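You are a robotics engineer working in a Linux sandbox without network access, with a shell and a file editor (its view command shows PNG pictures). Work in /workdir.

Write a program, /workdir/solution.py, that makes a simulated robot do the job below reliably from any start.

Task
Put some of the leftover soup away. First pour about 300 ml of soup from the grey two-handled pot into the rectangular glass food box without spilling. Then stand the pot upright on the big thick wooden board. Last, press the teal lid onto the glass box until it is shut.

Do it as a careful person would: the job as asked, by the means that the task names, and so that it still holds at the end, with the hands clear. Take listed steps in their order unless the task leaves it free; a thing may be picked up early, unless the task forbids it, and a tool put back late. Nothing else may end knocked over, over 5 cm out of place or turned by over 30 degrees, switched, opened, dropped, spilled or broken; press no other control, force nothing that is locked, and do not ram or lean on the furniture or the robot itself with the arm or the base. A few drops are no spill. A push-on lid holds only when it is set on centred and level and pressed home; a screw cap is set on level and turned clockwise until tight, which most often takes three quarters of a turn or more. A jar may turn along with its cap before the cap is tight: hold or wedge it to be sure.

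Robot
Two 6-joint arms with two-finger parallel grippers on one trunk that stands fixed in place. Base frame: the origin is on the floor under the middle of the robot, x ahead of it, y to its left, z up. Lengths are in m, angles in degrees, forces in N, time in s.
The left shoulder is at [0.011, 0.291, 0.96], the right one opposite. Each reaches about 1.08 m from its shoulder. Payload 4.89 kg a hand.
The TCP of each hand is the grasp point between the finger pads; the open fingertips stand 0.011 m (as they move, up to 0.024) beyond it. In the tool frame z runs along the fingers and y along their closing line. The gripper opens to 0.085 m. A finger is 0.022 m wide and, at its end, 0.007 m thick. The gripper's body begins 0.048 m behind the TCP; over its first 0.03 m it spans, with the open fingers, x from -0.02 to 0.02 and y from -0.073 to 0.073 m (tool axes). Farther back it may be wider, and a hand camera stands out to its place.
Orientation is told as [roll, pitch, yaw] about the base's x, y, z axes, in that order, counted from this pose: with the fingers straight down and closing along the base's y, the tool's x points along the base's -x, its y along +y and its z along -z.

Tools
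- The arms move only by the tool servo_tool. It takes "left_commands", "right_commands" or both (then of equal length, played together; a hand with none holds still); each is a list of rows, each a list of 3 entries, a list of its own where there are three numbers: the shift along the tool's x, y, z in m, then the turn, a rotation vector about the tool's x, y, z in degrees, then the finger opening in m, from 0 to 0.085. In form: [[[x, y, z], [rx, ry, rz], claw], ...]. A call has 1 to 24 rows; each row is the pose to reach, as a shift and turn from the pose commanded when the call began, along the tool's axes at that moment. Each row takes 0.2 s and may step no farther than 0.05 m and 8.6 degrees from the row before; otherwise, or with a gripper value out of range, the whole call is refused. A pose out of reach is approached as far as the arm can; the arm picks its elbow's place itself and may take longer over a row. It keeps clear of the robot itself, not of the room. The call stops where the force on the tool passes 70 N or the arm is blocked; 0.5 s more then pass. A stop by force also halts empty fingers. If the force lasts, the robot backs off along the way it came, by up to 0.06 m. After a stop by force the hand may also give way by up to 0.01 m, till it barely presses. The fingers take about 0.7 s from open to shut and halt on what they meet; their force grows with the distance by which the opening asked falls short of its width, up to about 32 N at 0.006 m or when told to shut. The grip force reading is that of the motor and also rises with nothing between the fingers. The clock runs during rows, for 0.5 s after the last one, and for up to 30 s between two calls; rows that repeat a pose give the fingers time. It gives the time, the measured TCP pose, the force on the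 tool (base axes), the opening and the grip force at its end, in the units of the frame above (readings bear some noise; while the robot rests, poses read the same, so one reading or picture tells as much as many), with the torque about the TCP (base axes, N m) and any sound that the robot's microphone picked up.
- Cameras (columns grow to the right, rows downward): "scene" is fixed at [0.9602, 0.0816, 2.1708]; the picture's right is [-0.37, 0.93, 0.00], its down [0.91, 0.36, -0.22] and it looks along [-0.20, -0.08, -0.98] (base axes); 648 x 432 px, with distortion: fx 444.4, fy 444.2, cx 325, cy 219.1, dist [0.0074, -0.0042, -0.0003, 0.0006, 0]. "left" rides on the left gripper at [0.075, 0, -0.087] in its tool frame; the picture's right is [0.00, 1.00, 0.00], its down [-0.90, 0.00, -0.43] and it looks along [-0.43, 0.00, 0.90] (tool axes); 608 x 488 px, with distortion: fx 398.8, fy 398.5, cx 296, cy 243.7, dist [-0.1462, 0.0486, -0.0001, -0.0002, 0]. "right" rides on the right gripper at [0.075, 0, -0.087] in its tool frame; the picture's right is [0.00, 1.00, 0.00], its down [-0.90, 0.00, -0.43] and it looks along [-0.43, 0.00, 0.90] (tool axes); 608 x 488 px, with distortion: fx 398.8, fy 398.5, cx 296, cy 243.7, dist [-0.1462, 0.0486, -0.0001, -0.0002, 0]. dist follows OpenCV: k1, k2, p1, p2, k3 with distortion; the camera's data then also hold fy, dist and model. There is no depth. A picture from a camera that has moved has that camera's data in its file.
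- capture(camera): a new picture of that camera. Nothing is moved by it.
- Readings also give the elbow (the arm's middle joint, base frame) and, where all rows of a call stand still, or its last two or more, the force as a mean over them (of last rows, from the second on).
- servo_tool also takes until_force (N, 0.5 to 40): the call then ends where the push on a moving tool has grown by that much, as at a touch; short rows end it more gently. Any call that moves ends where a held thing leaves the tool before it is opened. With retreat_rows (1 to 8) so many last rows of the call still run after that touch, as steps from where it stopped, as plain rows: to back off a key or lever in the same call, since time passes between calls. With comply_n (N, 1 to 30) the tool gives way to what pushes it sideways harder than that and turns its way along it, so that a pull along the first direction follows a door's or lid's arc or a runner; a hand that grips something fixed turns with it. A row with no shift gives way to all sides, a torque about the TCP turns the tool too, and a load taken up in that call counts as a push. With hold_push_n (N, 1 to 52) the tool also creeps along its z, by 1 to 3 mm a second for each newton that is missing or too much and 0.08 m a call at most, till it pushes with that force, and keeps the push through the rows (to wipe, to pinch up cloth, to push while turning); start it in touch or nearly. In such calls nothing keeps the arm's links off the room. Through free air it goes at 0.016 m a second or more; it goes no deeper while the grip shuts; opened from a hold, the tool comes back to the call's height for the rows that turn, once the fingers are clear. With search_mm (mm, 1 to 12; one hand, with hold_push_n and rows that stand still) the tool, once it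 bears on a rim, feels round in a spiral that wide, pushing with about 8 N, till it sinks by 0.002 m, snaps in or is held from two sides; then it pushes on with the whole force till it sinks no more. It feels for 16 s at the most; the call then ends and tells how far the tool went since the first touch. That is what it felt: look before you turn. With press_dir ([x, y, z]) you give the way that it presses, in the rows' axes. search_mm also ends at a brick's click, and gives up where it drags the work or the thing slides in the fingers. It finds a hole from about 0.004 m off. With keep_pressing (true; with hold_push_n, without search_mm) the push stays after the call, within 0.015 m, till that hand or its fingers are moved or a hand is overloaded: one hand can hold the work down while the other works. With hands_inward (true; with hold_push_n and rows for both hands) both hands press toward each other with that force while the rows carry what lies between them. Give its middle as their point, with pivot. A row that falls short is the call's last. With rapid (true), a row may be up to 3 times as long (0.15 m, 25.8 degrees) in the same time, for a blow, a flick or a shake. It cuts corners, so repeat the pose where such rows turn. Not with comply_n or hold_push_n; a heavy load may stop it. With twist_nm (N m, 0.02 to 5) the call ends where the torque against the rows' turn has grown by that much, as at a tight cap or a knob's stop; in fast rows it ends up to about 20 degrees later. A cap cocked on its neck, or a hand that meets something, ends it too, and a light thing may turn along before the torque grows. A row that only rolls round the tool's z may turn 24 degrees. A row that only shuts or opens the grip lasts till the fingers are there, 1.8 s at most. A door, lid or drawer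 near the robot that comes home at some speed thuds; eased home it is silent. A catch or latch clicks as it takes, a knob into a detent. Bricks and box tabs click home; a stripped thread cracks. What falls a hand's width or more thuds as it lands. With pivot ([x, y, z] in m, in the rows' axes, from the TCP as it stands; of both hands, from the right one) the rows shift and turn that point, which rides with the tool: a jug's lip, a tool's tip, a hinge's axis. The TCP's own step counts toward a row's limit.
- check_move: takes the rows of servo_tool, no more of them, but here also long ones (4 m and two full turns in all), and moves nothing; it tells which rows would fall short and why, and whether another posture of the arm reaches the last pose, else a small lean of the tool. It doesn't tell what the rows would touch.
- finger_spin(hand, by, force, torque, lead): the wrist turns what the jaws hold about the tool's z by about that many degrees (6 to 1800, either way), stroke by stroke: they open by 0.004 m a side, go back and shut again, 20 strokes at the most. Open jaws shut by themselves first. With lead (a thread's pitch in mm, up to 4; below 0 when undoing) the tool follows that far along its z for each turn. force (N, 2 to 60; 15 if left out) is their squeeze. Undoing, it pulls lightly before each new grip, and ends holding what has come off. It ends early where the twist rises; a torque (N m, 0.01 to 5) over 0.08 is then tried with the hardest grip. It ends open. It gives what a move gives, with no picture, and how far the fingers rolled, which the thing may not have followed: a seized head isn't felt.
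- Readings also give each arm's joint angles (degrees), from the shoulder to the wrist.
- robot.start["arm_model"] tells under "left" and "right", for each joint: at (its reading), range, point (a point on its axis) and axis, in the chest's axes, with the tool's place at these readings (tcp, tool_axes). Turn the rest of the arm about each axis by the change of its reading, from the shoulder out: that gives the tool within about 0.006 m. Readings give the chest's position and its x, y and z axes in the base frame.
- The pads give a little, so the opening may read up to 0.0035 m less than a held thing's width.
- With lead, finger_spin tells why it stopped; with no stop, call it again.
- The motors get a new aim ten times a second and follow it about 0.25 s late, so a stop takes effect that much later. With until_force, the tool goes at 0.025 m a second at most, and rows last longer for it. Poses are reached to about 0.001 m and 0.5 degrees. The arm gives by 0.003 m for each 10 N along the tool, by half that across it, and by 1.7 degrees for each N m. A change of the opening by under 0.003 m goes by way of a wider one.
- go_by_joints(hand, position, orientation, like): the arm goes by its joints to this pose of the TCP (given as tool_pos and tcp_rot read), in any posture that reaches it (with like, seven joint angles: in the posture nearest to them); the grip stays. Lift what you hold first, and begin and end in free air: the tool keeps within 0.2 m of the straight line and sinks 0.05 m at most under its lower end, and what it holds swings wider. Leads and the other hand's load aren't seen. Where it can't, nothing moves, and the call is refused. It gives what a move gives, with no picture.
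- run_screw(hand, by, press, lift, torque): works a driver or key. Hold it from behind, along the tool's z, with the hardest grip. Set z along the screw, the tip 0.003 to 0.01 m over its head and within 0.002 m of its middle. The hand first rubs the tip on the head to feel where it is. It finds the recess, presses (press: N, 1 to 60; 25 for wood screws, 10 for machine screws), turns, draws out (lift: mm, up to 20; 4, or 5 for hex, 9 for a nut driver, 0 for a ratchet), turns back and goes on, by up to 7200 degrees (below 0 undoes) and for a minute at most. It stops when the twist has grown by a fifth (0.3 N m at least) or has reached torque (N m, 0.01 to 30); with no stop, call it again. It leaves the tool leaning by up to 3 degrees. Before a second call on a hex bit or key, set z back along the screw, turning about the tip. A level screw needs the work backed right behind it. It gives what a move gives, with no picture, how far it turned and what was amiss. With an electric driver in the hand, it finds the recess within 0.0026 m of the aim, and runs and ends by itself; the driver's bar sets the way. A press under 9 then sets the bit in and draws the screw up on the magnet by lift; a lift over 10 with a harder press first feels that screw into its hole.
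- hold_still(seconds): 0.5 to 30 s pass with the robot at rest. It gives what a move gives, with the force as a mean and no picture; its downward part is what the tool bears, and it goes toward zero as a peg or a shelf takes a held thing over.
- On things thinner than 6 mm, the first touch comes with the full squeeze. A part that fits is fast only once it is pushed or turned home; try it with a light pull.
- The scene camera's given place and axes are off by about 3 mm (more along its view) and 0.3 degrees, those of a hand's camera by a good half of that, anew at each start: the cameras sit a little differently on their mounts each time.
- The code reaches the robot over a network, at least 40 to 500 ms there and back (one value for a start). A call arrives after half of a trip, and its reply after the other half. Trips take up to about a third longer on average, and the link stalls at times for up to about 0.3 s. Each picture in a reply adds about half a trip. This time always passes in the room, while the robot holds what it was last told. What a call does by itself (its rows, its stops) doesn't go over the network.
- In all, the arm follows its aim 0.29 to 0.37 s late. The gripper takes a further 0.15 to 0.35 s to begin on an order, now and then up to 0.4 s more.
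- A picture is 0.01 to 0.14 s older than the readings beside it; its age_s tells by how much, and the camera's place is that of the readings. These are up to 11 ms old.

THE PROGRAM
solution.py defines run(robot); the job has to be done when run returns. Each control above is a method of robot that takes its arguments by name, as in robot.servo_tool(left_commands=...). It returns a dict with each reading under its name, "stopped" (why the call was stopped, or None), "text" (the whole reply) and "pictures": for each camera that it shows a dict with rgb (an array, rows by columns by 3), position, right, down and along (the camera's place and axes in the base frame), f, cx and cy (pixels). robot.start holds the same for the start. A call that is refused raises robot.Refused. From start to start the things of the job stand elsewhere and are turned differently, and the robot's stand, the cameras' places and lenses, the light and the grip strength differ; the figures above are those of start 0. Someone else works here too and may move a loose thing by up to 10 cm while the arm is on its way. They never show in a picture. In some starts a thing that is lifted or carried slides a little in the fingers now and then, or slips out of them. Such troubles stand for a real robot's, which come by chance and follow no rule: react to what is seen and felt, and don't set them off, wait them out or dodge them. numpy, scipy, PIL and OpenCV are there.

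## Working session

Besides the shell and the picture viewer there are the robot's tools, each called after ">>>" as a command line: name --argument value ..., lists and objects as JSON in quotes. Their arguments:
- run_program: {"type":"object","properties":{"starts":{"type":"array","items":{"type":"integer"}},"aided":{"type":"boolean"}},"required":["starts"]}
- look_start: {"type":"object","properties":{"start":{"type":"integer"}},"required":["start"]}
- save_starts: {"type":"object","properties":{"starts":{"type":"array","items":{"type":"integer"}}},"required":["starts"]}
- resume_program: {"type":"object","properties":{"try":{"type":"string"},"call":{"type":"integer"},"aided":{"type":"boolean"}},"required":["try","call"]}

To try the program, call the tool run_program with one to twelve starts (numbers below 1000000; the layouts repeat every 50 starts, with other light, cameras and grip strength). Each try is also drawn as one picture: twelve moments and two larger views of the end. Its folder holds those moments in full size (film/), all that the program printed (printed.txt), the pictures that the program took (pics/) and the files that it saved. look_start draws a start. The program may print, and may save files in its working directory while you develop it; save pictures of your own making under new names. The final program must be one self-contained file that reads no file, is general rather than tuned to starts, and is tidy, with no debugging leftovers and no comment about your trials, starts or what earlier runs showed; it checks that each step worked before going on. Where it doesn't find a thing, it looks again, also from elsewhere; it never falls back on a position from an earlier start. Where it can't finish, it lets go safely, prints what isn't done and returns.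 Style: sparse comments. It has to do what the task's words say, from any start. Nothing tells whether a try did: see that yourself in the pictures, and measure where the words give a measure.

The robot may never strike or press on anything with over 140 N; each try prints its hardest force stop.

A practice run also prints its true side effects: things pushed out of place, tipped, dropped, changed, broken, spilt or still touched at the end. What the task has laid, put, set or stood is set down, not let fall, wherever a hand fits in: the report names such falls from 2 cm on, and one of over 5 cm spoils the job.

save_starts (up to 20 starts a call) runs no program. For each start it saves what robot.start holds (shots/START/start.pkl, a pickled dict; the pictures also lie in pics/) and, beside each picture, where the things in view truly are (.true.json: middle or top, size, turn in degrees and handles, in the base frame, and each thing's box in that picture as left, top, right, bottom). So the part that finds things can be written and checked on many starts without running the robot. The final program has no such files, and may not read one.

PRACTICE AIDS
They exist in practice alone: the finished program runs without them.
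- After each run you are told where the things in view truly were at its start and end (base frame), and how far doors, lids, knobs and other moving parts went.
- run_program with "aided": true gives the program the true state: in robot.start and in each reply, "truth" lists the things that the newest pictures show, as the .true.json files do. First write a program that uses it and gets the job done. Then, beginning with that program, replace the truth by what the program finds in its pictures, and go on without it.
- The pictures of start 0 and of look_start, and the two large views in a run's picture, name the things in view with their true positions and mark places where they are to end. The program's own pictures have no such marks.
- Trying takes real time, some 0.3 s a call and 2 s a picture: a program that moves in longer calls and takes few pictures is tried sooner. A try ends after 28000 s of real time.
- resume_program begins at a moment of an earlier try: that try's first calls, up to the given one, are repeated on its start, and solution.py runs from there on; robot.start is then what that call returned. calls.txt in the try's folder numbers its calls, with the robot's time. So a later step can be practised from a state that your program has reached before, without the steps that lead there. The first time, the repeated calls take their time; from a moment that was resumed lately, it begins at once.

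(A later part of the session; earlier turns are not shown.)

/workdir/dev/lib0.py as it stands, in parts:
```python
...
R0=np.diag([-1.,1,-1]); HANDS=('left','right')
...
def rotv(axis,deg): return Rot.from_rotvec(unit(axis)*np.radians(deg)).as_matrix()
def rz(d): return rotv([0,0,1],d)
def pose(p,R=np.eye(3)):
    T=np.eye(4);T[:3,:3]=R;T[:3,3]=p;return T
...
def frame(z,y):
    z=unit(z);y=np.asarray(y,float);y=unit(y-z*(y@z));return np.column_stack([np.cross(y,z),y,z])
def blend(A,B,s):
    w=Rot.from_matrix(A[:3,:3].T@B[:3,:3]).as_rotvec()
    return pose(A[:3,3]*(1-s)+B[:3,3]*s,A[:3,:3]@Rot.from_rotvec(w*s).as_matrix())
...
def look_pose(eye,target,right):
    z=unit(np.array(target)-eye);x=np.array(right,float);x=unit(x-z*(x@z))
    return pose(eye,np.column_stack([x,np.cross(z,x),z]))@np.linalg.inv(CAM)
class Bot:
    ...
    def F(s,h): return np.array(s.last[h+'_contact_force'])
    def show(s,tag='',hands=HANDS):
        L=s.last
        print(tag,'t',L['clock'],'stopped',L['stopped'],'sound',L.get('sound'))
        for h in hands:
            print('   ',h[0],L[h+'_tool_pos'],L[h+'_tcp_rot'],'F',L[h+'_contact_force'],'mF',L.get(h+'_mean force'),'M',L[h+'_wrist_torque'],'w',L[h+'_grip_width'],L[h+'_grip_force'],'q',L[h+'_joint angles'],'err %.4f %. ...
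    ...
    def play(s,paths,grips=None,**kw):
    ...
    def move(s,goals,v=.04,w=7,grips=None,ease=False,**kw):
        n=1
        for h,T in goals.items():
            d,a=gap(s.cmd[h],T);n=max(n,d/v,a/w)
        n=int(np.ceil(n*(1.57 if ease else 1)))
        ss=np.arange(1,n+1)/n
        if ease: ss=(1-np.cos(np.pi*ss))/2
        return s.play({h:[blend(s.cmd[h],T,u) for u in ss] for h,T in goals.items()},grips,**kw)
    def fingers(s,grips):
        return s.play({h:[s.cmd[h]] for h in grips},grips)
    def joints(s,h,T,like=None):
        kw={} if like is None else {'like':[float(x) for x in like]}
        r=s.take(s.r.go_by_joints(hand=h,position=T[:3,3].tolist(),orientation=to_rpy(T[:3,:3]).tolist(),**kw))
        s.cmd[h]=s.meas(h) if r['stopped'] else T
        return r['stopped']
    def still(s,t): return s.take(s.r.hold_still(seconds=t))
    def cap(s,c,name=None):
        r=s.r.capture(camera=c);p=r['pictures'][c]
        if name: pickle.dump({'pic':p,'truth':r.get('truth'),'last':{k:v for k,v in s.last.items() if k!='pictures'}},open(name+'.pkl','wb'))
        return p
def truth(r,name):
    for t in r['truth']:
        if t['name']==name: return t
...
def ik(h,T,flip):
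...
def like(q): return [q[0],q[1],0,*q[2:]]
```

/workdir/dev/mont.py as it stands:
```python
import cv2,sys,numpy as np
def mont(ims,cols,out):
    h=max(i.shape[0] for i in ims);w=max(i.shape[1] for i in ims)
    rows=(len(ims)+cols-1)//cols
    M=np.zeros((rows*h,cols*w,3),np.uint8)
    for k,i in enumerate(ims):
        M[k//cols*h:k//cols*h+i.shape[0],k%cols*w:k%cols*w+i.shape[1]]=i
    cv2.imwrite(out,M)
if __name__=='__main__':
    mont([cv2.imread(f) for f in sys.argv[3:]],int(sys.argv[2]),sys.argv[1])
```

View /workdir/dev/m.png

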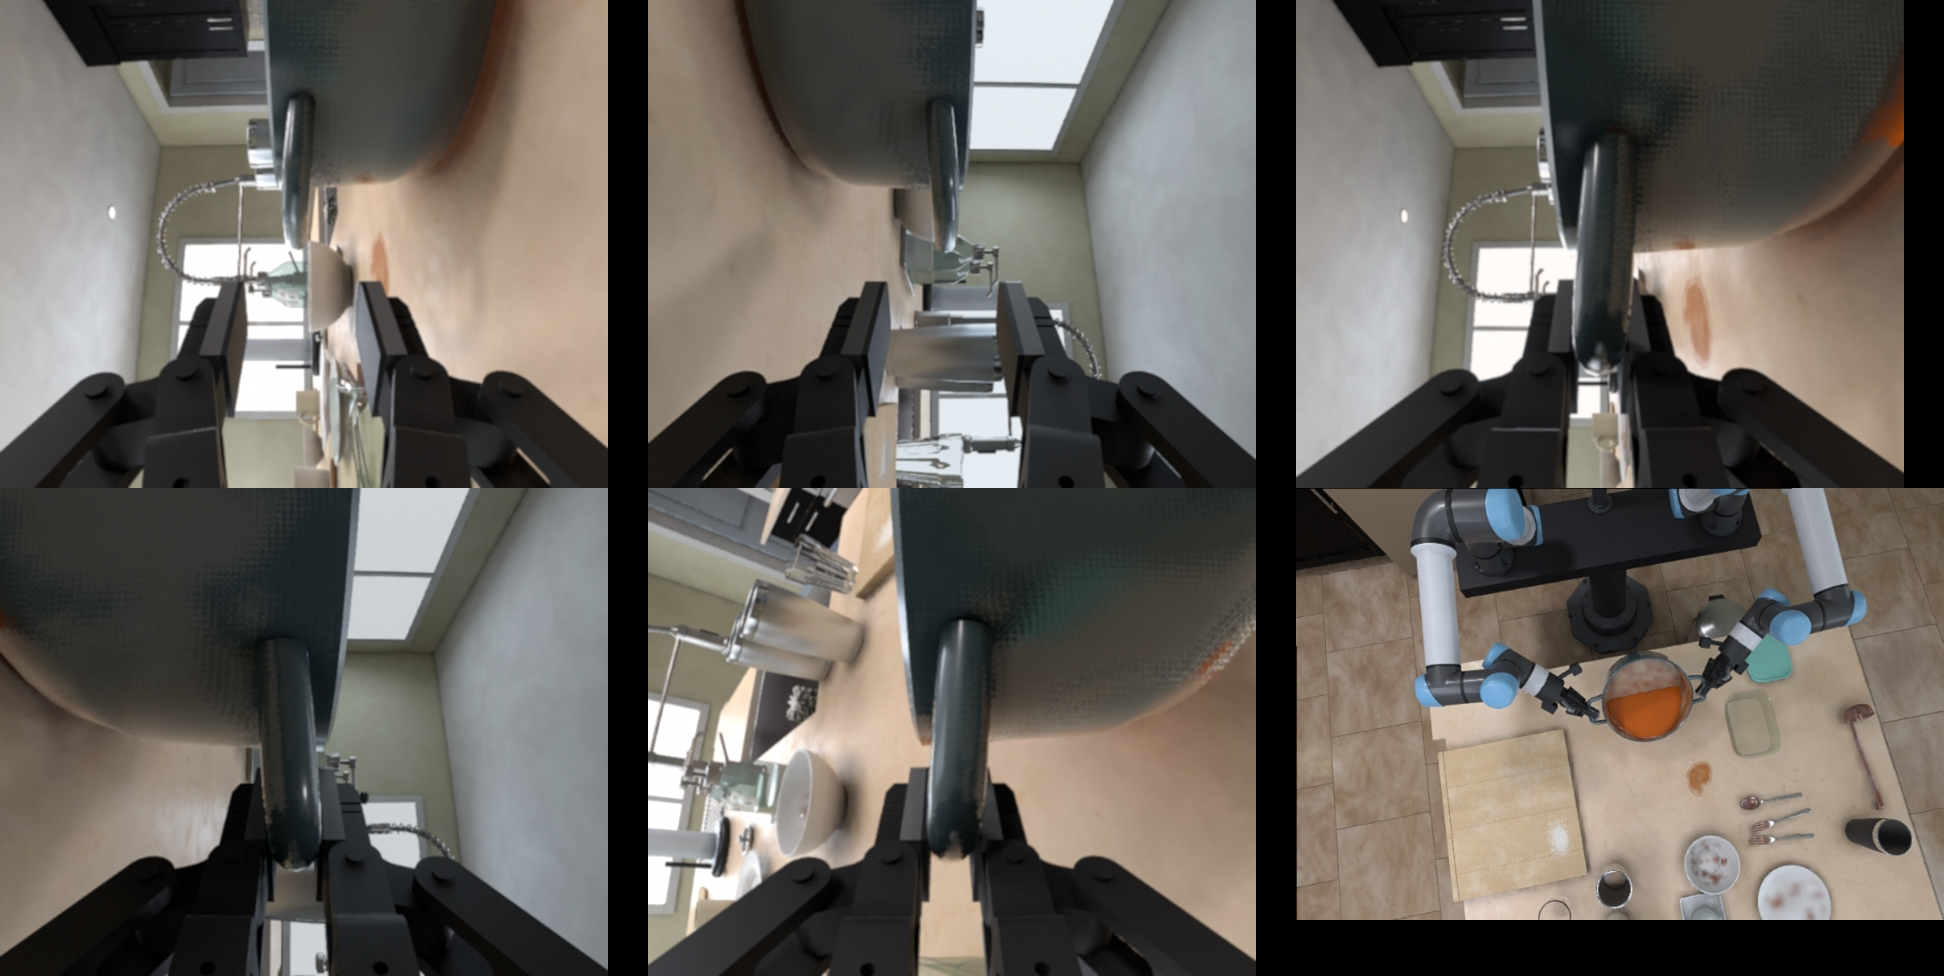

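```bash
cd /workdir; cat > dev/feas.py <<'E'
exec(open('dev/lib0.py').read())
import json,itertools
def lay(s):
    t={x['name']:x for x in json.load(open(f'shots/{s}/pics/000_scene.true.json'))['things']}
    return t['enamel pot'],t['glass food box'],t['pastry board']
def grip(h,phi,beta):
    s=1 if h=='left' else -1;f=np.radians(phi)
    return pose([0,s*.158,0],rotv([1,0,0],s*beta)@frame([np.sin(f),-s*np.cos(f),0],[0,0,s]))
def margin(h,T):
    q,r=ik(h,T,0)
    m=np.minimum((.817-r),np.minimum((np.abs(q[...,4])-10)/300,(q[...,3]+66)/300))
    W=T[...,:3,3]-.242*T[...,:3,2]
    return np.minimum(m,(W[...,2]-1.0))
yaws=np.arange(-90,91,5)
for beta in (30,40,50):
  for phi in (-15,0,15,30):
    G={h:grip(h,phi,beta) for h in HANDS}
    A=[];B=[];C=[]
    for s in range(40):
        pot,box,brd=lay(s)
        best=(-1,)
        for sg in (1,-1):
            Ts=[]
            for y in yaws:
                row=[]
                for a,z in ((0,1.12),(25,1.08),(45,1.04),(60,1.03)):
                    R=rz(y)@rotv([0,1,0],sg*a);d=rz(y)@[sg,0,0]
                    row.append(pose(np.array([*box['centre'][:2],z])-.02*d-R@[sg*.121,0,.01],R))
                Ts.append(row)
            Ts=np.array(Ts)
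            m=np.minimum(*[margin(h,Ts@G[h]) for h in HANDS]).min(1)
            best=max(best,(m.max(),sg,yaws[m.argmax()]))
        A.append(best)
        hx,hy=(.21,.188) if abs(np.cos(np.radians(brd['yaw'])))>.7 else (.188,.21)
        c=np.array(brd['centre'][:2])+[-hx+.125,hy-.125]
        Ts=np.array([[pose([*c,z],rz(y)) for z in (1.03,1.07)] for y in yaws])
        m=np.minimum(*[margin(h,Ts@G[h]) for h in HANDS]).min(1);B.append((m.max(),yaws[m.argmax()]))
        Ts=np.array([[pose([*pot['centre'][:2],z],rz(y)) for z in (1.0,1.09)] for y in yaws])
        m=np.minimum(*[margin(h,Ts@G[h]) for h in HANDS]).min(1);C.append((m.max(),yaws[m.argmax()]))
    f=lambda X:' '.join('('+','.join('%.3f'%x[0] if i==0 else str(x[i]) for i in range(len(x)))+')' for x in [sorted(X)[k] for k in (0,4,20)])
    print(beta,phi,'pour',f(A),'board',f(B),'pick',f(C))
E
python3 dev/feas.py
```

```text
30 -15 pour (-0.176,1,0) (-0.118,1,-5) (-0.037,1,0) board (-0.118,0) (-0.100,0) (-0.059,0) pick (-0.054,0) (0.005,0) (0.078,-5)
30 0 pour (-0.110,1,0) (-0.056,1,0) (0.021,1,0) board (-0.055,0) (-0.042,0) (0.010,0) pick (0.032,0) (0.067,0) (0.074,5)
30 15 pour (-0.063,1,0) (-0.012,1,0) (0.064,1,5) board (-0.009,5) (0.005,5) (0.055,5) pick (0.066,-5) (0.067,-5) (0.078,30)
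30 30 pour (-0.017,1,0) (0.032,1,0) (0.062,1,-15) board (0.029,10) (0.036,10) (0.061,15) pick (0.082,-15) (0.084,-10) (0.087,-5)
40 -15 pour (-0.196,1,-5) (-0.139,1,-5) (-0.062,1,-5) board (-0.125,0) (-0.109,0) (-0.062,0) pick (-0.056,0) (0.004,0) (0.101,0)
40 0 pour (-0.143,1,0) (-0.089,1,0) (-0.012,1,0) board (-0.067,5) (-0.050,5) (-0.004,0) pick (0.023,0) (0.082,0) (0.104,10)
40 15 pour (-0.093,1,0) (-0.039,1,0) (0.036,1,0) board (-0.014,5) (-0.004,5) (0.054,5) pick (0.090,0) (0.100,-5) (0.102,0)
40 30 pour (-0.059,1,0) (-0.010,1,0) (0.072,1,0) board (0.021,15) (0.030,15) (0.081,15) pick (0.112,-15) (0.114,-10) (0.117,-10)
50 -15 pour (-0.213,1,-5) (-0.155,1,-5) (-0.079,1,-5) board (-0.123,5) (-0.108,5) (-0.062,5) pick (-0.065,0) (-0.007,0) (0.088,0)
50 0 pour (-0.181,1,-5) (-0.125,1,-5) (-0.051,1,0) board (-0.073,5) (-0.057,10) (-0.005,5) pick (0.009,0) (0.067,0) (0.135,5)
50 15 pour (-0.122,-1,-5) (-0.073,-1,-5) (0.009,-1,-5) board (-0.021,10) (-0.013,10) (0.046,10) pick (0.075,0) (0.129,-5) (0.134,-5)
50 30 pour (-0.077,-1,-5) (-0.020,-1,-10) (0.058,1,-5) board (0.008,20) (0.013,20) (0.075,15) pick (0.126,5) (0.145,-10) (0.148,-5)
```

```bash
cd /workdir; cat > dev/e4.py <<'E'
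def grip(h,phi,beta,x0=-.004,deep=.003):
    s=1 if h=='left' else -1;f=np.radians(phi)
    return pose([x0,s*.158,0],rotv([1,0,0],s*beta)@frame([np.sin(f),-s*np.cos(f),0],[0,0,-s]))@pose([0,0,deep])
def run(robot):
    b=Bot(robot)
    pot=truth(robot.start,'enamel pot');box=truth(robot.start,'glass food box')
    P=pose([*pot['centre'][:2],1.008],rz(pot['yaw']%180-90))
    G={h:grip(h,35,32) for h in HANDS}
    def at(P,back=0): return {h:P@G[h]@pose([0,0,-back]) for h in HANDS}
    def carry(A,B,n): return b.play({h:[blend(A,B,(1-np.cos(np.pi*u))/2)@G[h] for u in np.arange(1,n+1)/n] for h in HANDS})
    def tp(): print(truth(robot.capture(camera='scene'),'enamel pot'))
    def W(): return -(b.last['left_mean force'][2]+b.last['right_mean force'][2])
    for h,T in at(P,.06).items():
        T=pose([0,0,.15])@T
        b.joints(h,T,like(ik(h,T,0)[0]));b.show('joints',[h])
    b.move(at(P,.06),grips={h:.03 for h in HANDS});b.show('pre')
    b.move(at(P),v=.02);b.show('at')
    b.fingers({h:0 for h in HANDS});b.show('shut')
    b.cap('left');b.cap('right')
    P1=pose([0,0,.1])@P
    carry(P,P1,12);b.still(20);b.show('lift');tp();W0=W();print(W0)
    lip=np.array([.121,0,.01])
    def tilt(a,z): 
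        R=rotv([0,1,0],a); return pose(np.array([box['centre'][0]-.04,box['centre'][1],z])-R@lip,R)
    A=tilt(0,1.12)
    carry(P1,A,24);b.show('over')
    for a,z in [(20,1.095),(36,1.06),(40,1.05),(42,1.045),(44,1.04),(46,1.04),(48,1.04),(50,1.035),(52,1.035),(54,1.03),(56,1.03),(58,1.03),(60,1.03)]:
        B=tilt(a,z)
        if carry(A,B,14 if a<38 else 6): break
        A=B;b.still(3);w1=W();b.still(5);print('tilt',a,'poured %.2f %.2f'%(W0-w1,W0-W()))
        if a%6==0: b.show();tp()
        if W0-W()>2.9: break
    b.cap('left');b.cap('right');tp()
    B=tilt(35,1.07);carry(A,B,10)
    carry(B,tilt(0,1.12),20);b.still(20);b.show('back');tp();print(W0-W())
    carry(tilt(0,1.12),P1,24);tp();b.cap('left')
E
cat dev/lib0.py dev/e4.py > solution.py
```

```text
(no output)
```

>>> run_program --starts '[1]' --aided true

```text
start 1: the program ran to its end; ended at 249 s after 65 calls; force stops 0; side effects: pot is still touched; picture: runs/006_start1/film.png
truly, at the start (base frame, m): enamel pot middle [0.738, -0.008, 0.969], turned 91.0 degrees; glass food box middle [0.844, 0.289, 0.95], turned 179.0 degrees; pastry board middle [0.957, -0.446, 0.92], turned 180.0 degrees; box lid middle [0.62, 0.4, 0.925], turned 180.0 degrees
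truly, at the end (base frame, m): enamel pot middle [0.741, -0.008, 1.068], turned 92.0 degrees; glass food box middle [0.844, 0.289, 0.95], turned 179.0 degrees; pastry board middle [0.957, -0.446, 0.92], turned 180.0 degrees; box lid middle [0.62, 0.4, 0.925], turned 180.0 degrees; spoon middle [1.067, 0.3, 0.929], turned -92.0 degrees
0.973, 1.215], 'handles': [[0.718, 0.131, 1.121], [0.715, 0.447, 1.122]]}
tilt 50 poured 0.81 0.91
tilt 52 poured 1.49 1.58
tilt 54 poured 1.87 2.08
 t 171.5 stopped None sound None
    l [0.7236, 0.4461, 1.1236] [-35.6, 28.1, 33.1] F [1.0, 3.5, -15.2] mF [0.81, 3.87, -15.34] M [-0.08, -0.43, 0.0] w 0.0116 20.6 q [-27.5, 27.3, 0.0, 62.5, 65.5, 51.9, 6.3] err 0.0018 1.2
    r [0.7236, 0.1326, 1.124] [35.6, 28.7, -33.0] F [-1.2, -3.1, -13.2] mF [-0.69, -3.82, -14.13] M [0.32, -0.51, 0.23] w 0.0117 20.6 q [19.9, 39.2, 0.0, 54.1, 111.2, 48.5, 69.1] err 0.0016 0.9
{'name': 'enamel pot', 'centre': [0.696, 0.289, 1.097], 'size': [0.336, 0.242, 0.098], 'yaw': 91.0, 'tilt': 51, 'foot_top_z': [0.971, 1.223], 'handles': [[0.728, 0.131, 1.12], [0.725, 0.447, 1.122]]}
tilt 56 poured 2.35 2.40
tilt 58 poured 2.86 2.75
tilt 60 poured 2.86 3.18
 t 208.7 stopped None sound None
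    l [0.7332, 0.446, 1.131] [-31.9, 32.9, 35.1] F [0.7, 4.8, -13.6] mF [0.01, 4.32, -14.46] M [-0.18, -0.41, -0.07] w 0.0116 21.0 q [-26.5, 32.0, 0.0, 53.5, 57.6, 53.7, 8.9] err 0.0013 1.4
    r [0.7343, 0.1324, 1.1315] [31.7, 33.7, -35.0] F [0.2, -4.0, -13.7] mF [-0.21, -4.29, -13.91] M [0.3, -0.5, 0.12] w 0.0124 21.2 q [19.1, 43.3, 0.0, 44.7, 99.9, 46.3, 68.7] err 0.0019 0.9
{'name': 'enamel pot', 'centre': [0.704, 0.289, 1.107], 'size': [0.336, 0.242, 0.098], 'yaw': 91.0, 'tilt': 57, 'foot_top_z': [0.978, 1.236], 'handles': [[0.738, 0.131, 1.127], [0.735, 0.447, 1.129]]}
{'name': 'enamel pot', 'centre': [0.704, 0.289, 1.107], 'size': [0.336, 0.242, 0.098], 'yaw': 91.0, 'tilt': 57, 'foot_top_z': [0.978, 1.236], 'handles': [[0.738, 0.131, 1.127], [0.735, 0.447, 1.129]]}
back t 240.4 stopped None sound None
    l [0.6811, 0.4467, 1.1086] [-62.9, -17.6, 31.0] F [1.2, 5.0, -13.6] mF [0.94, 4.6, -14.33] M [-0.05, 0.27, 0.23] w 0.0116 20.2 q [-36.9, 7.1, 0.0, 109.9, 122.8, 25.9, -13.1] err 0.0018 0.3
    r [0.6807, 0.1326, 1.1084] [62.5, -17.5, -30.3] F [-1.0, -4.5, -14.2] mF [-0.85, -4.62, -14.19] M [0.08, -0.17, 0.11] w 0.0115 21.3 q [26.0, 30.6, 0.0, 89.8, 182.1, 67.8, 58.9] err 0.0006 0.5
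{'name': 'enamel pot', 'centre': [0.686, 0.289, 1.07], 'size': [0.336, 0.242, 0.098], 'yaw': 91.0, 'tilt': 0, 'foot_top_z': [1.02, 1.12], 'handles': [[0.687, 0.131, 1.109], [0.684, 0.447, 1.109]]}
3.0299999999999976
{'name': 'enamel pot', 'centre': [0.741, -0.008, 1.068], 'size': [0.336, 0.242, 0.098], 'yaw': 92.0, 'tilt': 0, 'foot_top_z': [1.017, 1.119], 'handles': [[0.745, -0.166, 1.108], [0.736, 0.15, 1.106]]}
```

```bash
cd /workdir; head -36 runs/006_start1/printed.txt | sed 's/stopped None sound None//' | cut -c1-200; ls runs/006_start1/pics/*.png | xargs -n1 basename | tr '\n' ' '; F=($(ls runs/006_start1/pics/*.png)); n=${#F[@]}; python3 dev/mont.py dev/m.png 3 ${F[3]} ${F[4]} ${F[$((n-6))]} ${F[$((n-5))]} ${F[$((n-4))]} ${F[$((n-2))]}
```

```text
joints t 2.8 
    l [0.6975, 0.1887, 1.1826] [-62.8, -17.7, 31.9] F [0.1, 0.8, 0.4] mF None M [0.02, -0.02, -0.04] w 0.0854 0.0 q [-7.9, 8.1, 0.0, 107.1, 163.5, 40.9, 36.3] err 0.0005 0.2
joints t 5.8 
    r [0.7042, -0.2064, 1.1823] [62.7, -17.5, -29.6] F [-0.2, 0.4, -1.7] mF None M [0.01, -0.02, 0.01] w 0.0851 0.1 q [-10.3, 8.6, 0.0, 105.7, 158.4, 37.5, 31.1] err 0.0007 0.3
pre t 8.2 
    l [0.6976, 0.19, 1.0313] [-62.7, -17.8, 31.5] F [0.6, -0.6, 0.2] mF None M [-0.01, 0.02, -0.02] w 0.0304 0.1 q [-8.2, 21.3, 0.0, 117.0, 186.1, 40.4, 35.5] err 0.0018 0.3
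    r [0.7044, -0.2073, 1.0336] [63.1, -17.5, -29.9] F [-0.2, 0.1, 0.1] mF None M [0.01, 0.01, 0.03] w 0.0299 0.0 q [-10.5, 21.4, 0.0, 115.9, 181.8, 37.3, 31.5] err 0.0014 0.3
at t 10.0 
    l [0.7325, 0.1488, 1.0068] [-62.7, -17.7, 31.4] F [-0.7, 0.0, 0.0] mF None M [0.0, 0.0, -0.02] w 0.0304 0.1 q [-3.1, 29.1, 0.0, 110.1, 190.5, 44.3, 40.4] err 0.0011 0.3
    r [0.737, -0.1641, 1.0075] [63.0, -17.5, -29.8] F [-2.1, -2.8, 0.8] mF None M [0.02, -0.03, 0.08] w 0.0299 0.0 q [-5.2, 29.1, 0.0, 109.6, 187.6, 41.1, 37.2] err 0.0017 0.2
shut t 12.5 
    l [0.7323, 0.1485, 1.0074] [-62.6, -17.5, 31.6] F [0.0, 0.1, 2.6] mF [-0.1, -0.49, 1.6] M [0.0, 0.29, 0.0] w 0.0116 20.9 q [-3.0, 28.9, 0.0, 110.2, 190.3, 44.5, 40.6] err 0.0012 0.3
    r [0.7368, -0.1639, 1.0068] [63.1, -17.5, -29.8] F [-0.7, -1.0, -1.5] mF [-0.25, -1.21, -0.35] M [-0.06, 0.05, 0.07] w 0.0117 20.6 q [-5.2, 29.2, 0.0, 109.6, 187.7, 41.1, 37.2] err 0.0016 0.3
lift t 38.3 
    l [0.7333, 0.1485, 1.1058] [-62.7, -17.7, 31.7] F [1.0, 3.6, -14.8] mF [0.49, 2.63, -15.85] M [0.0, 0.28, 0.08] w 0.0116 21.3 q [-3.0, 19.6, 0.0, 105.7, 176.9, 44.5, 40.8] err 0.0011 0.2
    r [0.7397, -0.1646, 1.1065] [63.0, -17.8, -29.6] F [-0.6, -2.9, -15.8] mF [-0.51, -2.6, -15.7] M [0.05, -0.19, 0.07] w 0.0117 20.7 q [-5.3, 20.0, 0.0, 104.8, 173.5, 40.9, 36.7] err 0.0014 0.2
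{'name': 'enamel pot', 'centre': [0.74, -0.009, 1.068], 'size': [0.336, 0.242, 0.098], 'yaw': 92.0, 'tilt': 1, 'foot_top_z': [1.017, 1.119], 'handles': [[0.745, -0.167, 1.108], [0.735, 0.149, 1.106]]}
31.549999999999997
over t 44.8 
    l [0.6816, 0.446, 1.108] [-62.9, -17.9, 30.8] F [0.6, 3.4, -15.5] mF None M [-0.07, 0.23, 0.13] w 0.0116 21.0 q [-36.9, 7.1, 0.0, 110.0, 123.2, 25.8, -13.3] err 0.0016 0.2
    r [0.6805, 0.1328, 1.1089] [62.6, -17.8, -30.4] F [-0.1, -2.4, -16.2] mF None M [0.06, -0.14, -0.02] w 0.0117 20.7 q [26.0, 30.6, 0.0, 89.9, 182.4, 68.0, 58.8] err 0.0004 0.4
tilt 20 poured 0.02 0.02
tilt 36 poured -0.07 0.09
 t 72.2 
    l [0.6983, 0.4461, 1.1228] [-45.1, 13.0, 29.8] F [0.7, 2.2, -15.6] mF [0.05, 2.75, -16.01] M [-0.01, -0.03, -0.04] w 0.0116 21.1 q [-30.9, 15.9, 0.0, 82.1, 84.0, 45.2, -1.4] err 0.0015 0.7
    r [0.6979, 0.133, 1.1236] [45.3, 13.2, -29.7] F [0.0, -2.7, -15.8] mF [-0.1, -2.77, -15.45] M [0.11, -0.42, 0.06] w 0.0117 21.1 q [22.2, 31.5, 0.0, 71.5, 136.9, 55.6, 68.2] err 0.0004 0.6
{'name': 'enamel pot', 'centre': [0.679, 0.289, 1.09], 'size': [0.336, 0.242, 0.098], 'yaw': 91.0, 'tilt': 35, 'foot_top_z': [0.98, 1.199], 'handles': [[0.703, 0.131, 1.121], [0.7, 0.447, 1.122]]}
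tilt 40 poured -0.05 -0.03
tilt 42 poured 0.08 0.13
 t 97.2 
    l [0.706, 0.4462, 1.1184] [-42.3, 18.2, 30.5] F [0.9, 2.5, -15.9] mF [0.35, 2.61, -16.03] M [-0.06, -0.12, -0.02] w 0.0116 20.9 q [-29.7, 19.4, 0.0, 76.7, 78.6, 47.5, 1.0] err 0.0019 0.8
    r [0.7053, 0.1322, 1.1201] [42.4, 18.5, -30.6] F [-0.5, -3.3, -16.0] mF [-0.36, -2.6, -15.39] M [0.19, -0.47, 0.14] w 0.0117 21.2 q [21.4, 33.5, 0.0, 67.1, 129.7, 53.1, 69.0] err 0.0014 0.7
{'name': 'enamel pot', 'centre': [0.684, 0.288, 1.088], 'size': [0.336, 0.242, 0.098], 'yaw': 90.0, 'tilt': 40, 'foot_top_z': [0.972, 1.203], 'handles': [[0.71, 0.131, 1.117], [0.707, 0.447, 1.118]]}
tilt 44 poured -0.04 -0.10
tilt 46 poured 0.17 0.41
tilt 48 poured 0.43 0.50
000_left.png 000_right.png 000_scene.png 008_left.png 009_right.png 013_scene.png 026_scene.png 037_scene.png 052_scene.png 065_scene.png 078_scene.png 079_left.png 080_right.png 081_scene.png 086_scene.png 088_scene.png 089_left.png 
```

View /workdir/dev/m.png

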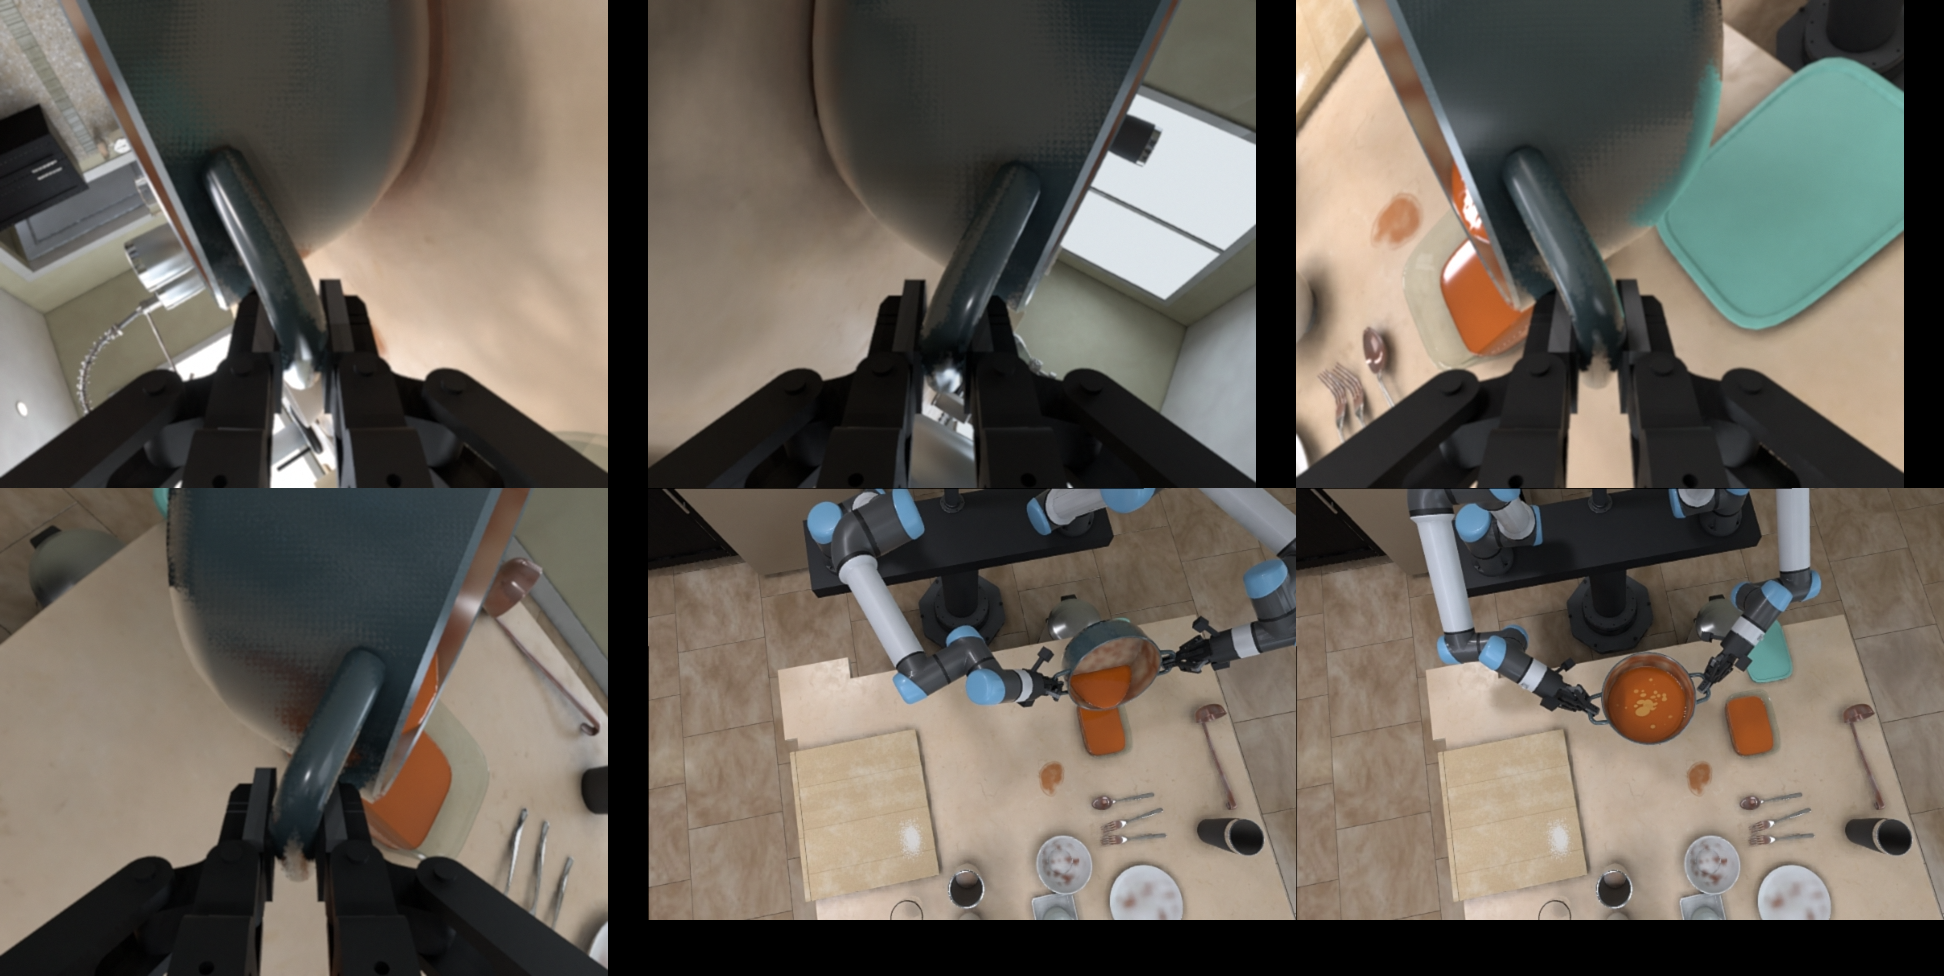

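```bash
cd /workdir; cat > dev/e5.py <<'E'
def run(robot):
    b=Bot(robot);h='left'
    box=truth(robot.start,'glass food box');lid=truth(robot.start,'box lid')
    def tp(): 
        r=robot.capture(camera='scene');print(truth(r,'box lid'),truth(r,'glass food box'))
    Lp=pose(lid['centre'])
    # probe lid top
    for x in (.62,.70,.716):
        T=pose([x,.4,.965],R0);b.move({h:T},grips={h:0});b.still(1)
        b.move({h:pose([x,.4,.94],R0)},v=.001,until_force=3);b.show('probe %.3f'%x,[h]);b.move({h:T})
    T=pose([.68,.3,.965],R0);b.move({h:T});b.move({h:pose([.68,.3,.93],R0)},v=.0015,until_force=3);b.show('counter',[h]);b.move({h:pose([.6,.35,1.15],R0)})
    G=pose([-.103,0,0],frame([1,0,0],[0,0,1]))
    pre=Lp@G@pose([0,0,-.06])
    T=pose([0,0,.2])@pre
    print(ik(h,T,1))
    b.joints(h,T,like(ik(h,T,1)[0]));b.show('flip',[h])
    b.move({h:pre},grips={h:.03});b.cap(h);b.show('pre',[h])
    b.move({h:Lp@G},v=.02);b.show('at',[h])
    b.fingers({h:0});b.show('shut',[h]);b.cap(h)
    b.move({h:pose([0,0,.15])@Lp@G},v=.02);b.still(10);b.show('lifted',[h]);tp()
    b.move({'right':look_pose(np.array([.5,.12,1.08]),[.62,.4,1.075],[0,0,1])},grips={'right':.085}) if False else None
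    B=pose([*box['centre'][:2],.979],rz(box['yaw']-180))
    def lidpose(dx,dz,t): return B@pose([.097+dx,0,dz],rotv([0,1,0],t))@pose([-.097,0,0])
    b.move({h:lidpose(.002,.06,6)@G});b.move({h:lidpose(.002,.015,6)@G},v=.02);b.show('over',[h]);b.cap(h);tp()
    for dz in (.010,.007,.004,.002,0,-.002):
        b.move({h:lidpose(.002,dz,6)@G});b.still(2);b.show('dz %.3f'%dz,[h])
    b.cap(h);tp()
    b.move({h:lidpose(.002,0,4)@G});b.still(2);b.show('t4',[h])
    b.fingers({h:.02});b.show('open',[h]);b.cap(h);tp()
    b.move({h:b.cmd[h]@pose([0,0,-.04])},v=.005);b.show('out',[h]);b.cap(h);tp()
    b.move({h:pose([0,0,.2])@b.cmd[h]})
    T=look_pose(np.array([.74,.29,1.22]),[.84,.29,.95],[0,1,0])
    b.joints(h,T,like(ik(h,T,0)[0]));b.fingers({h:.085});b.cap(h)
    Rg=rotv([0,1,0],-10)@R0
    b.move({h:pose([*box['centre'][:2],1.02],Rg)},grips={h:0})
    b.move({h:pose([*box['centre'][:2],.99],Rg)},v=.0015,until_force=4);b.show('touch',[h])
    for k in range(8):
        b.move({h:pose([0,0,-.002])@b.cmd[h]});b.show('push',[h])
        if b.F(h)[2]>45: break
    print(b.last['text'])
    b.move({h:T},grips={h:.085});b.cap(h);tp()
E
cat dev/lib0.py dev/e5.py > solution.py
```

```text
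(no output)
```

>>> run_program --starts '[1]' --aided true

```text
start 1: the program ran to its end; ended at 135 s after 67 calls; force stops 0; side effects: none; picture: runs/007_start1/film.png
truly, at the start (base frame, m): enamel pot middle [0.738, -0.008, 0.969], turned 91.0 degrees; glass food box middle [0.844, 0.289, 0.95], turned 179.0 degrees; pastry board middle [0.957, -0.446, 0.92], turned 180.0 degrees; box lid middle [0.62, 0.4, 0.925], turned 180.0 degrees
truly, at the end (base frame, m): enamel pot middle [0.738, -0.008, 0.969], turned 91.0 degrees; glass food box middle [0.844, 0.289, 0.95], turned 179.0 degrees; pastry board middle [0.957, -0.446, 0.92], turned 180.0 degrees; box lid middle [0.62, 0.4, 0.925], turned 180.0 degrees; spoon middle [1.067, 0.3, 0.929], turned -92.0 degrees; ladle middle [1.0, 0.6, 0.964], turned 180.0 degrees; fork middle [1.127, 0.31, 0.931], turned -83.0 degrees; fork middle [1.177, 0.3, 0.931], turned -96.0 degrees
.6, 90.0, 0.0] err 0.0007 0.2
push t 123.7 stopped None sound None
    l [0.8446, 0.2889, 0.9861] [0.0, -9.9, 0.2] F [0.7, -0.6, -0.8] mF None M [0.0, 0.01, -0.01] w 0.0 11.9 q [-0.2, 38.0, 0.0, 64.9, 112.8, 90.0, 0.0] err 0.0006 0.2
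push t 124.9 stopped None sound None
    l [0.8446, 0.2892, 0.9839] [0.0, -9.9, 0.2] F [0.6, -0.8, -0.3] mF None M [0.0, 0.02, 0.01] w 0.0 11.7 q [-0.2, 38.1, 0.0, 65.1, 113.1, 90.0, 0.0] err 0.0006 0.2
push t 126.1 stopped None sound None
    l [0.8446, 0.2894, 0.982] [0.0, -9.9, 0.2] F [0.6, 0.6, -0.3] mF None M [0.01, -0.02, 0.01] w 0.0 11.7 q [-0.2, 38.2, 0.0, 65.3, 113.3, 90.0, 0.0] err 0.0007 0.2
push t 127.3 stopped None sound None
    l [0.8445, 0.2891, 0.9799] [0.0, -9.9, 0.2] F [0.4, -0.4, 0.2] mF None M [0.01, 0.02, 0.05] w 0.0 12.2 q [-0.2, 38.2, 0.0, 65.5, 113.6, 90.0, 0.0] err 0.0005 0.2
push t 128.6 stopped None sound None
    l [0.8446, 0.2891, 0.9779] [0.0, -9.9, 0.2] F [-0.5, -0.9, -0.6] mF None M [-0.01, 0.0, 0.01] w 0.0 11.4 q [-0.2, 38.3, 0.0, 65.6, 113.9, 90.0, 0.0] err 0.0006 0.2
push t 129.8 stopped None sound None
    l [0.8445, 0.2891, 0.9759] [0.0, -9.9, 0.2] F [-0.5, -0.4, 1.1] mF None M [-0.02, 0.04, -0.01] w 0.0 11.3 q [-0.2, 38.4, 0.0, 65.8, 114.1, 90.0, 0.0] err 0.0005 0.2
push t 131.0 stopped None sound None
    l [0.8445, 0.289, 0.974] [0.0, -9.9, 0.2] F [-0.6, -0.7, -0.2] mF None M [0.01, -0.01, 0.01] w 0.0 12.0 q [-0.2, 38.4, 0.0, 66.0, 114.4, 90.0, 0.0] err 0.0005 0.2
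clock: 131.0
left_tool_pos: [0.8445, 0.289, 0.974]
left_tcp_rot: [0.0, -9.9, 0.2]
left_contact_force: [-0.6, -0.7, -0.2]
left_wrist_torque: [0.01, -0.01, 0.01]
left_grip_width: 0.0
left_grip_force: 12.0
left_joint angles: [-0.2, 38.4, 0.0, 66.0, 114.4, 90.0, 0.0]
left_elbow: [0.3236, 0.4156, 1.293]
right_tool_pos: [0.3815, -0.0709, 1.2897]
right_tcp_rot: [0.0, 0.0, 0.0]
right_contact_force: [0.6, -0.4, 0.6]
right_wrist_torque: [-0.02, 0.02, 0.04]
right_grip_width: 0.0851
right_grip_force: 0.0
right_joint angles: [31.0, -1.1, 0.0, 69.1, 68.0, 90.0, 31.0]
right_elbow: [0.0532, -0.4189, 1.3863]
left joints allow a turn about the tool's z of: [170.0, -170.0]
chest position: [0.0001, -0.0, 0.96]
chest axes: [[1.0, 0.0, 0.0], [0.0, 1.0, 0.0], [0.0, 0.0, 1.0]]
{'name': 'box lid', 'centre': [0.62, 0.4, 0.925], 'size': [0.206, 0.142, 0.01], 'yaw': 180.0, 'tilt': 0, 'foot_top_z': [0.92, 0.929]} {'name': 'glass food box', 'centre': [0.844, 0.289, 0.95], 'size': [0.194, 0.134, 0.059], 'yaw': 179.0, 'tilt': 0, 'foot_top_z': [0.92, 0.979]}
```

```bash
cd /workdir; head -34 runs/007_start1/printed.txt | sed 's/stopped None sound None//' | cut -c1-190; F=($(ls runs/007_start1/pics/*left.png)); python3 dev/mont.py dev/m.png 3 ${F[1]} ${F[2]} ${F[3]}
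```

```text
probe 0.620 t 8.7 stopped stopped in row 15 (left hand): the force on the tool changed by as much as was asked; the commanded pose now lies on the row's line, as far along as the tool got so
    l [0.6197, 0.4006, 0.9534] [0.0, 0.0, 0.0] F [-0.9, -0.8, 0.6] mF None M [0.0, 0.01, 0.0] w 0.0001 11.1 q [-11.8, 12.9, 0.0, 104.3, 117.2, 90.0, -11.9] err 0.0000 0.0
probe 0.700 t 18.4 stopped stopped in row 16 (left hand): the force on the tool changed by as much as was asked; the commanded pose now lies on the row's line, as far along as the tool got s
    l [0.7, 0.3996, 0.9534] [0.0, 0.0, 0.0] F [0.0, 0.6, 0.0] mF None M [-0.01, 0.01, 0.02] w 0.0001 10.8 q [-10.2, 23.0, 0.0, 90.4, 113.5, 90.0, -10.3] err 0.0000 0.0
probe 0.716 t 27.1 stopped stopped in row 13 (left hand): the force on the tool changed by as much as was asked; the commanded pose now lies on the row's line, as far along as the tool got s
    l [0.7171, 0.3996, 0.9534] [0.0, 0.0, 0.0] F [-0.3, -0.1, 0.0] mF None M [0.02, -0.01, 0.0] w 0.0001 11.6 q [-10.0, 25.2, 0.0, 87.2, 112.4, 90.0, -10.0] err 0.0000 0.0
counter t 34.4 stopped stopped in row 17 (left hand): the force on the tool changed by as much as was asked; the commanded pose now lies on the row's line, as far along as the tool got sound
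    l [0.679, 0.3009, 0.9438] [0.0, 0.0, 0.0] F [0.2, -0.2, 0.5] mF None M [0.0, 0.03, -0.02] w 0.0001 15.1 q [-1.4, 22.3, 0.0, 93.0, 115.3, 90.0, -1.4] err 0.0000 0.0
(array([-51.67440361, -46.99070457, 140.63256766,   3.64186309,
       -38.32559639,  90.        ]), np.float64(0.2769368158985006))
flip t 40.4 
    l [0.4574, 0.4002, 1.1245] [90.1, 0.0, -89.9] F [0.7, 0.4, 0.0] mF None M [0.01, -0.03, 0.0] w 0.0001 15.8 q [-51.5, -46.9, 0.0, 140.7, 3.9, -38.6, 90.1] err 0.0007 0.1
SHORT ['left hand out of reach, approached as far as the arm can'] ["row 2 (row 2: the arm would meet the robot's body; short by 0.016 m and 0.0 degrees)"]
pre t 41.8 
    l [0.4569, 0.4007, 1.0618] [90.1, 0.1, -89.9] F [-0.5, 0.2, 0.1] mF None M [0.02, 0.02, -0.02] w 0.0301 0.2 q [-51.9, -44.7, 0.0, 149.6, 15.1, -38.2, 90.1] err 0.0000 0.0
SHORT ['left hand out of reach, approached as far as the arm can'] ["row 1 (row 1: the arm would meet the robot's body; short by 0.019 m and 0.0 degrees)"]
at t 43.7 
    l [0.4572, 0.4007, 1.0618] [90.0, 0.1, -89.9] F [-0.1, 0.1, -0.4] mF None M [0.03, -0.02, 0.02] w 0.0301 0.0 q [-51.8, -44.6, 0.0, 149.5, 15.0, -38.3, 90.0] err 0.0000 0.0
shut t 45.4 
    l [0.4572, 0.4007, 1.0618] [90.0, 0.1, -89.9] F [-0.2, 0.1, 0.5] mF [-0.06, -0.01, 0.02] M [0.02, 0.01, 0.0] w 0.0002 17.0 q [-51.8, -44.6, 0.0, 149.5, 15.0, -38.3, 90.0] err 0.0000 0.0
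lifted t 58.8 
    l [0.5163, 0.3991, 1.0748] [90.0, 0.1, -89.9] F [-0.3, 0.4, -0.7] mF [-0.02, 0.02, -0.05] M [0.0, -0.01, 0.01] w 0.0002 16.8 q [-32.8, -26.0, 0.0, 141.2, 25.3, -57.3, 89.9] err 0.0012 0.
{'name': 'box lid', 'centre': [0.62, 0.4, 0.925], 'size': [0.206, 0.142, 0.01], 'yaw': 180.0, 'tilt': 0, 'foot_top_z': [0.92, 0.929]} {'name': 'glass food box', 'centre': [0.844, 0.289, 0.95
over t 65.2 
    l [0.742, 0.2896, 1.0149] [84.3, 0.0, -90.9] F [-0.9, -0.5, 0.1] mF None M [0.0, -0.02, 0.01] w 0.0002 17.0 q [-1.0, 17.7, 0.0, 107.7, 29.7, -88.1, 89.8] err 0.0024 0.3
{'name': 'box lid', 'centre': [0.62, 0.4, 0.925], 'size': [0.206, 0.142, 0.01], 'yaw': 180.0, 'tilt': 0, 'foot_top_z': [0.92, 0.929]} {'name': 'glass food box', 'centre': [0.844, 0.289, 0.95
dz 0.010 t 70.8 
    l [0.742, 0.2896, 1.0095] [84.3, 0.0, -90.9] F [0.2, -0.1, -0.8] mF [-0.1, -0.01, -0.05] M [0.02, 0.0, 0.01] w 0.0002 16.9 q [-1.0, 18.1, 0.0, 108.0, 30.4, -88.1, 89.8] err 0.0024 0.3
dz 0.007 t 75.0 
    l [0.7422, 0.2895, 1.0072] [84.3, 0.0, -90.9] F [-0.6, -0.2, 0.0] mF [-0.03, 0.09, -0.17] M [0.0, -0.02, -0.03] w 0.0002 17.3 q [-1.0, 18.3, 0.0, 108.1, 30.8, -88.2, 89.8] err 0.0023 0.3
dz 0.004 t 79.2 
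    l [0.7419, 0.2896, 1.0041] [84.3, 0.0, -90.9] F [-0.1, 0.3, 0.1] mF [-0.02, 0.14, -0.03] M [-0.01, -0.02, 0.01] w 0.0002 17.2 q [-1.0, 18.6, 0.0, 108.3, 31.2, -88.1, 89.8] err 0.0025 0.3
dz 0.002 t 83.3 
    l [0.742, 0.2895, 1.0021] [84.3, 0.0, -90.9] F [0.5, 0.2, -0.4] mF [0.08, 0.11, 0.03] M [-0.01, 0.02, 0.03] w 0.0002 17.5 q [-1.0, 18.8, 0.0, 108.4, 31.5, -88.1, 89.8] err 0.0025 0.3
```

View /workdir/dev/m.png

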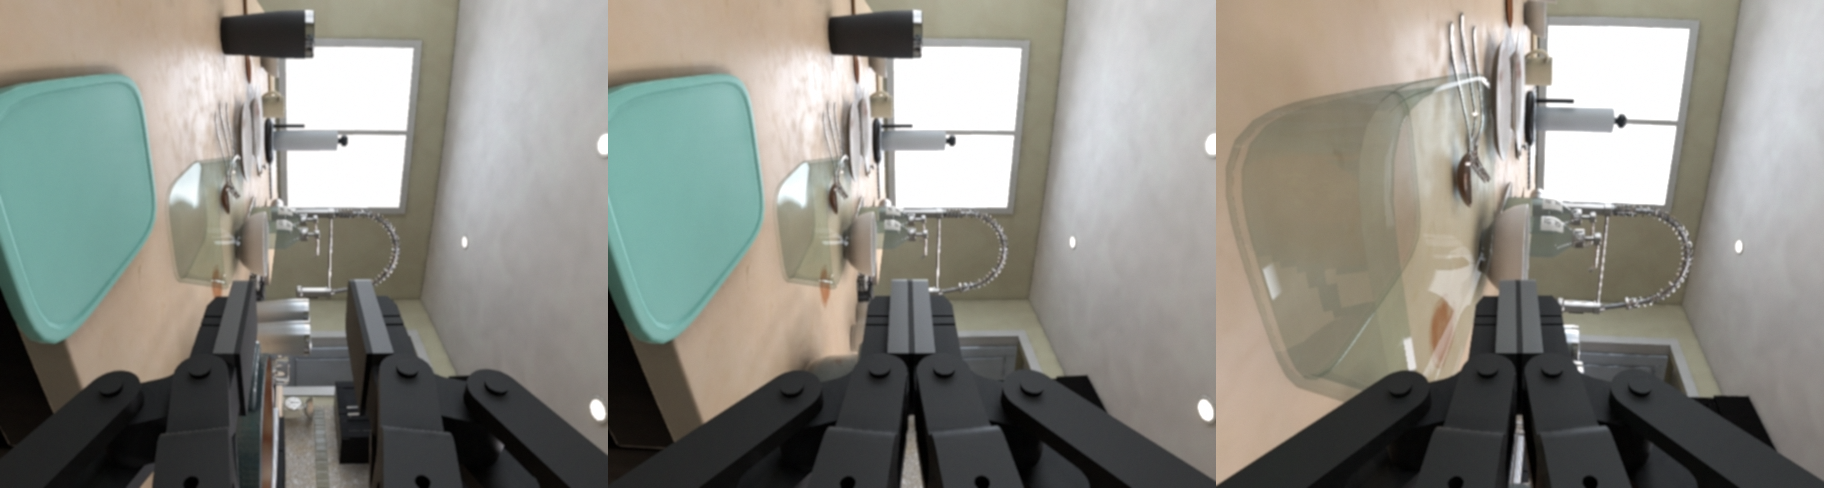

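```bash
cd /workdir; cat > dev/e6.py <<'E'
def run(robot):
    b=Bot(robot);h='left'
    def rows(Ts):
        inv=np.linalg.inv(b.cmd[h]);out=[]
        for T in Ts:
            D=inv@T;out.append([D[:3,3].tolist(),np.degrees(Rot.from_matrix(D[:3,:3]).as_rotvec()).tolist(),.03])
        return out
    def at(x,y,z,g): return pose([x,y,z],frame(rz(g)@[1,0,0],[0,0,1]))
    first=True
    for g in (-60,-45,-30,-15,0,15,30,45,60):
        T=at(.6,.4,1.2,g)
        b.joints(h,T,like(ik(h,T,1)[0]))
        for y in (.35,.45):
            Ts=[at(.6,y,.925,g)]+[at(x,y,.925,g) for x in np.arange(.58,.43,-.01)]
            r=robot.check_move(left_commands=rows(Ts))
            if first: print(r);first=False
            import re
            m=re.search(r'row (\d+)',r['text'])
            k=int(m.group(1))-1 if m else len(Ts)-1
            print(g,y,'x %.2f'%Ts[k][0,3],np.round(ik(h,Ts[k],1)[0]),r['text'][:110].replace('\n',' '))
E
cat dev/lib0.py dev/e6.py > solution.py
```

```text
(no output)
```

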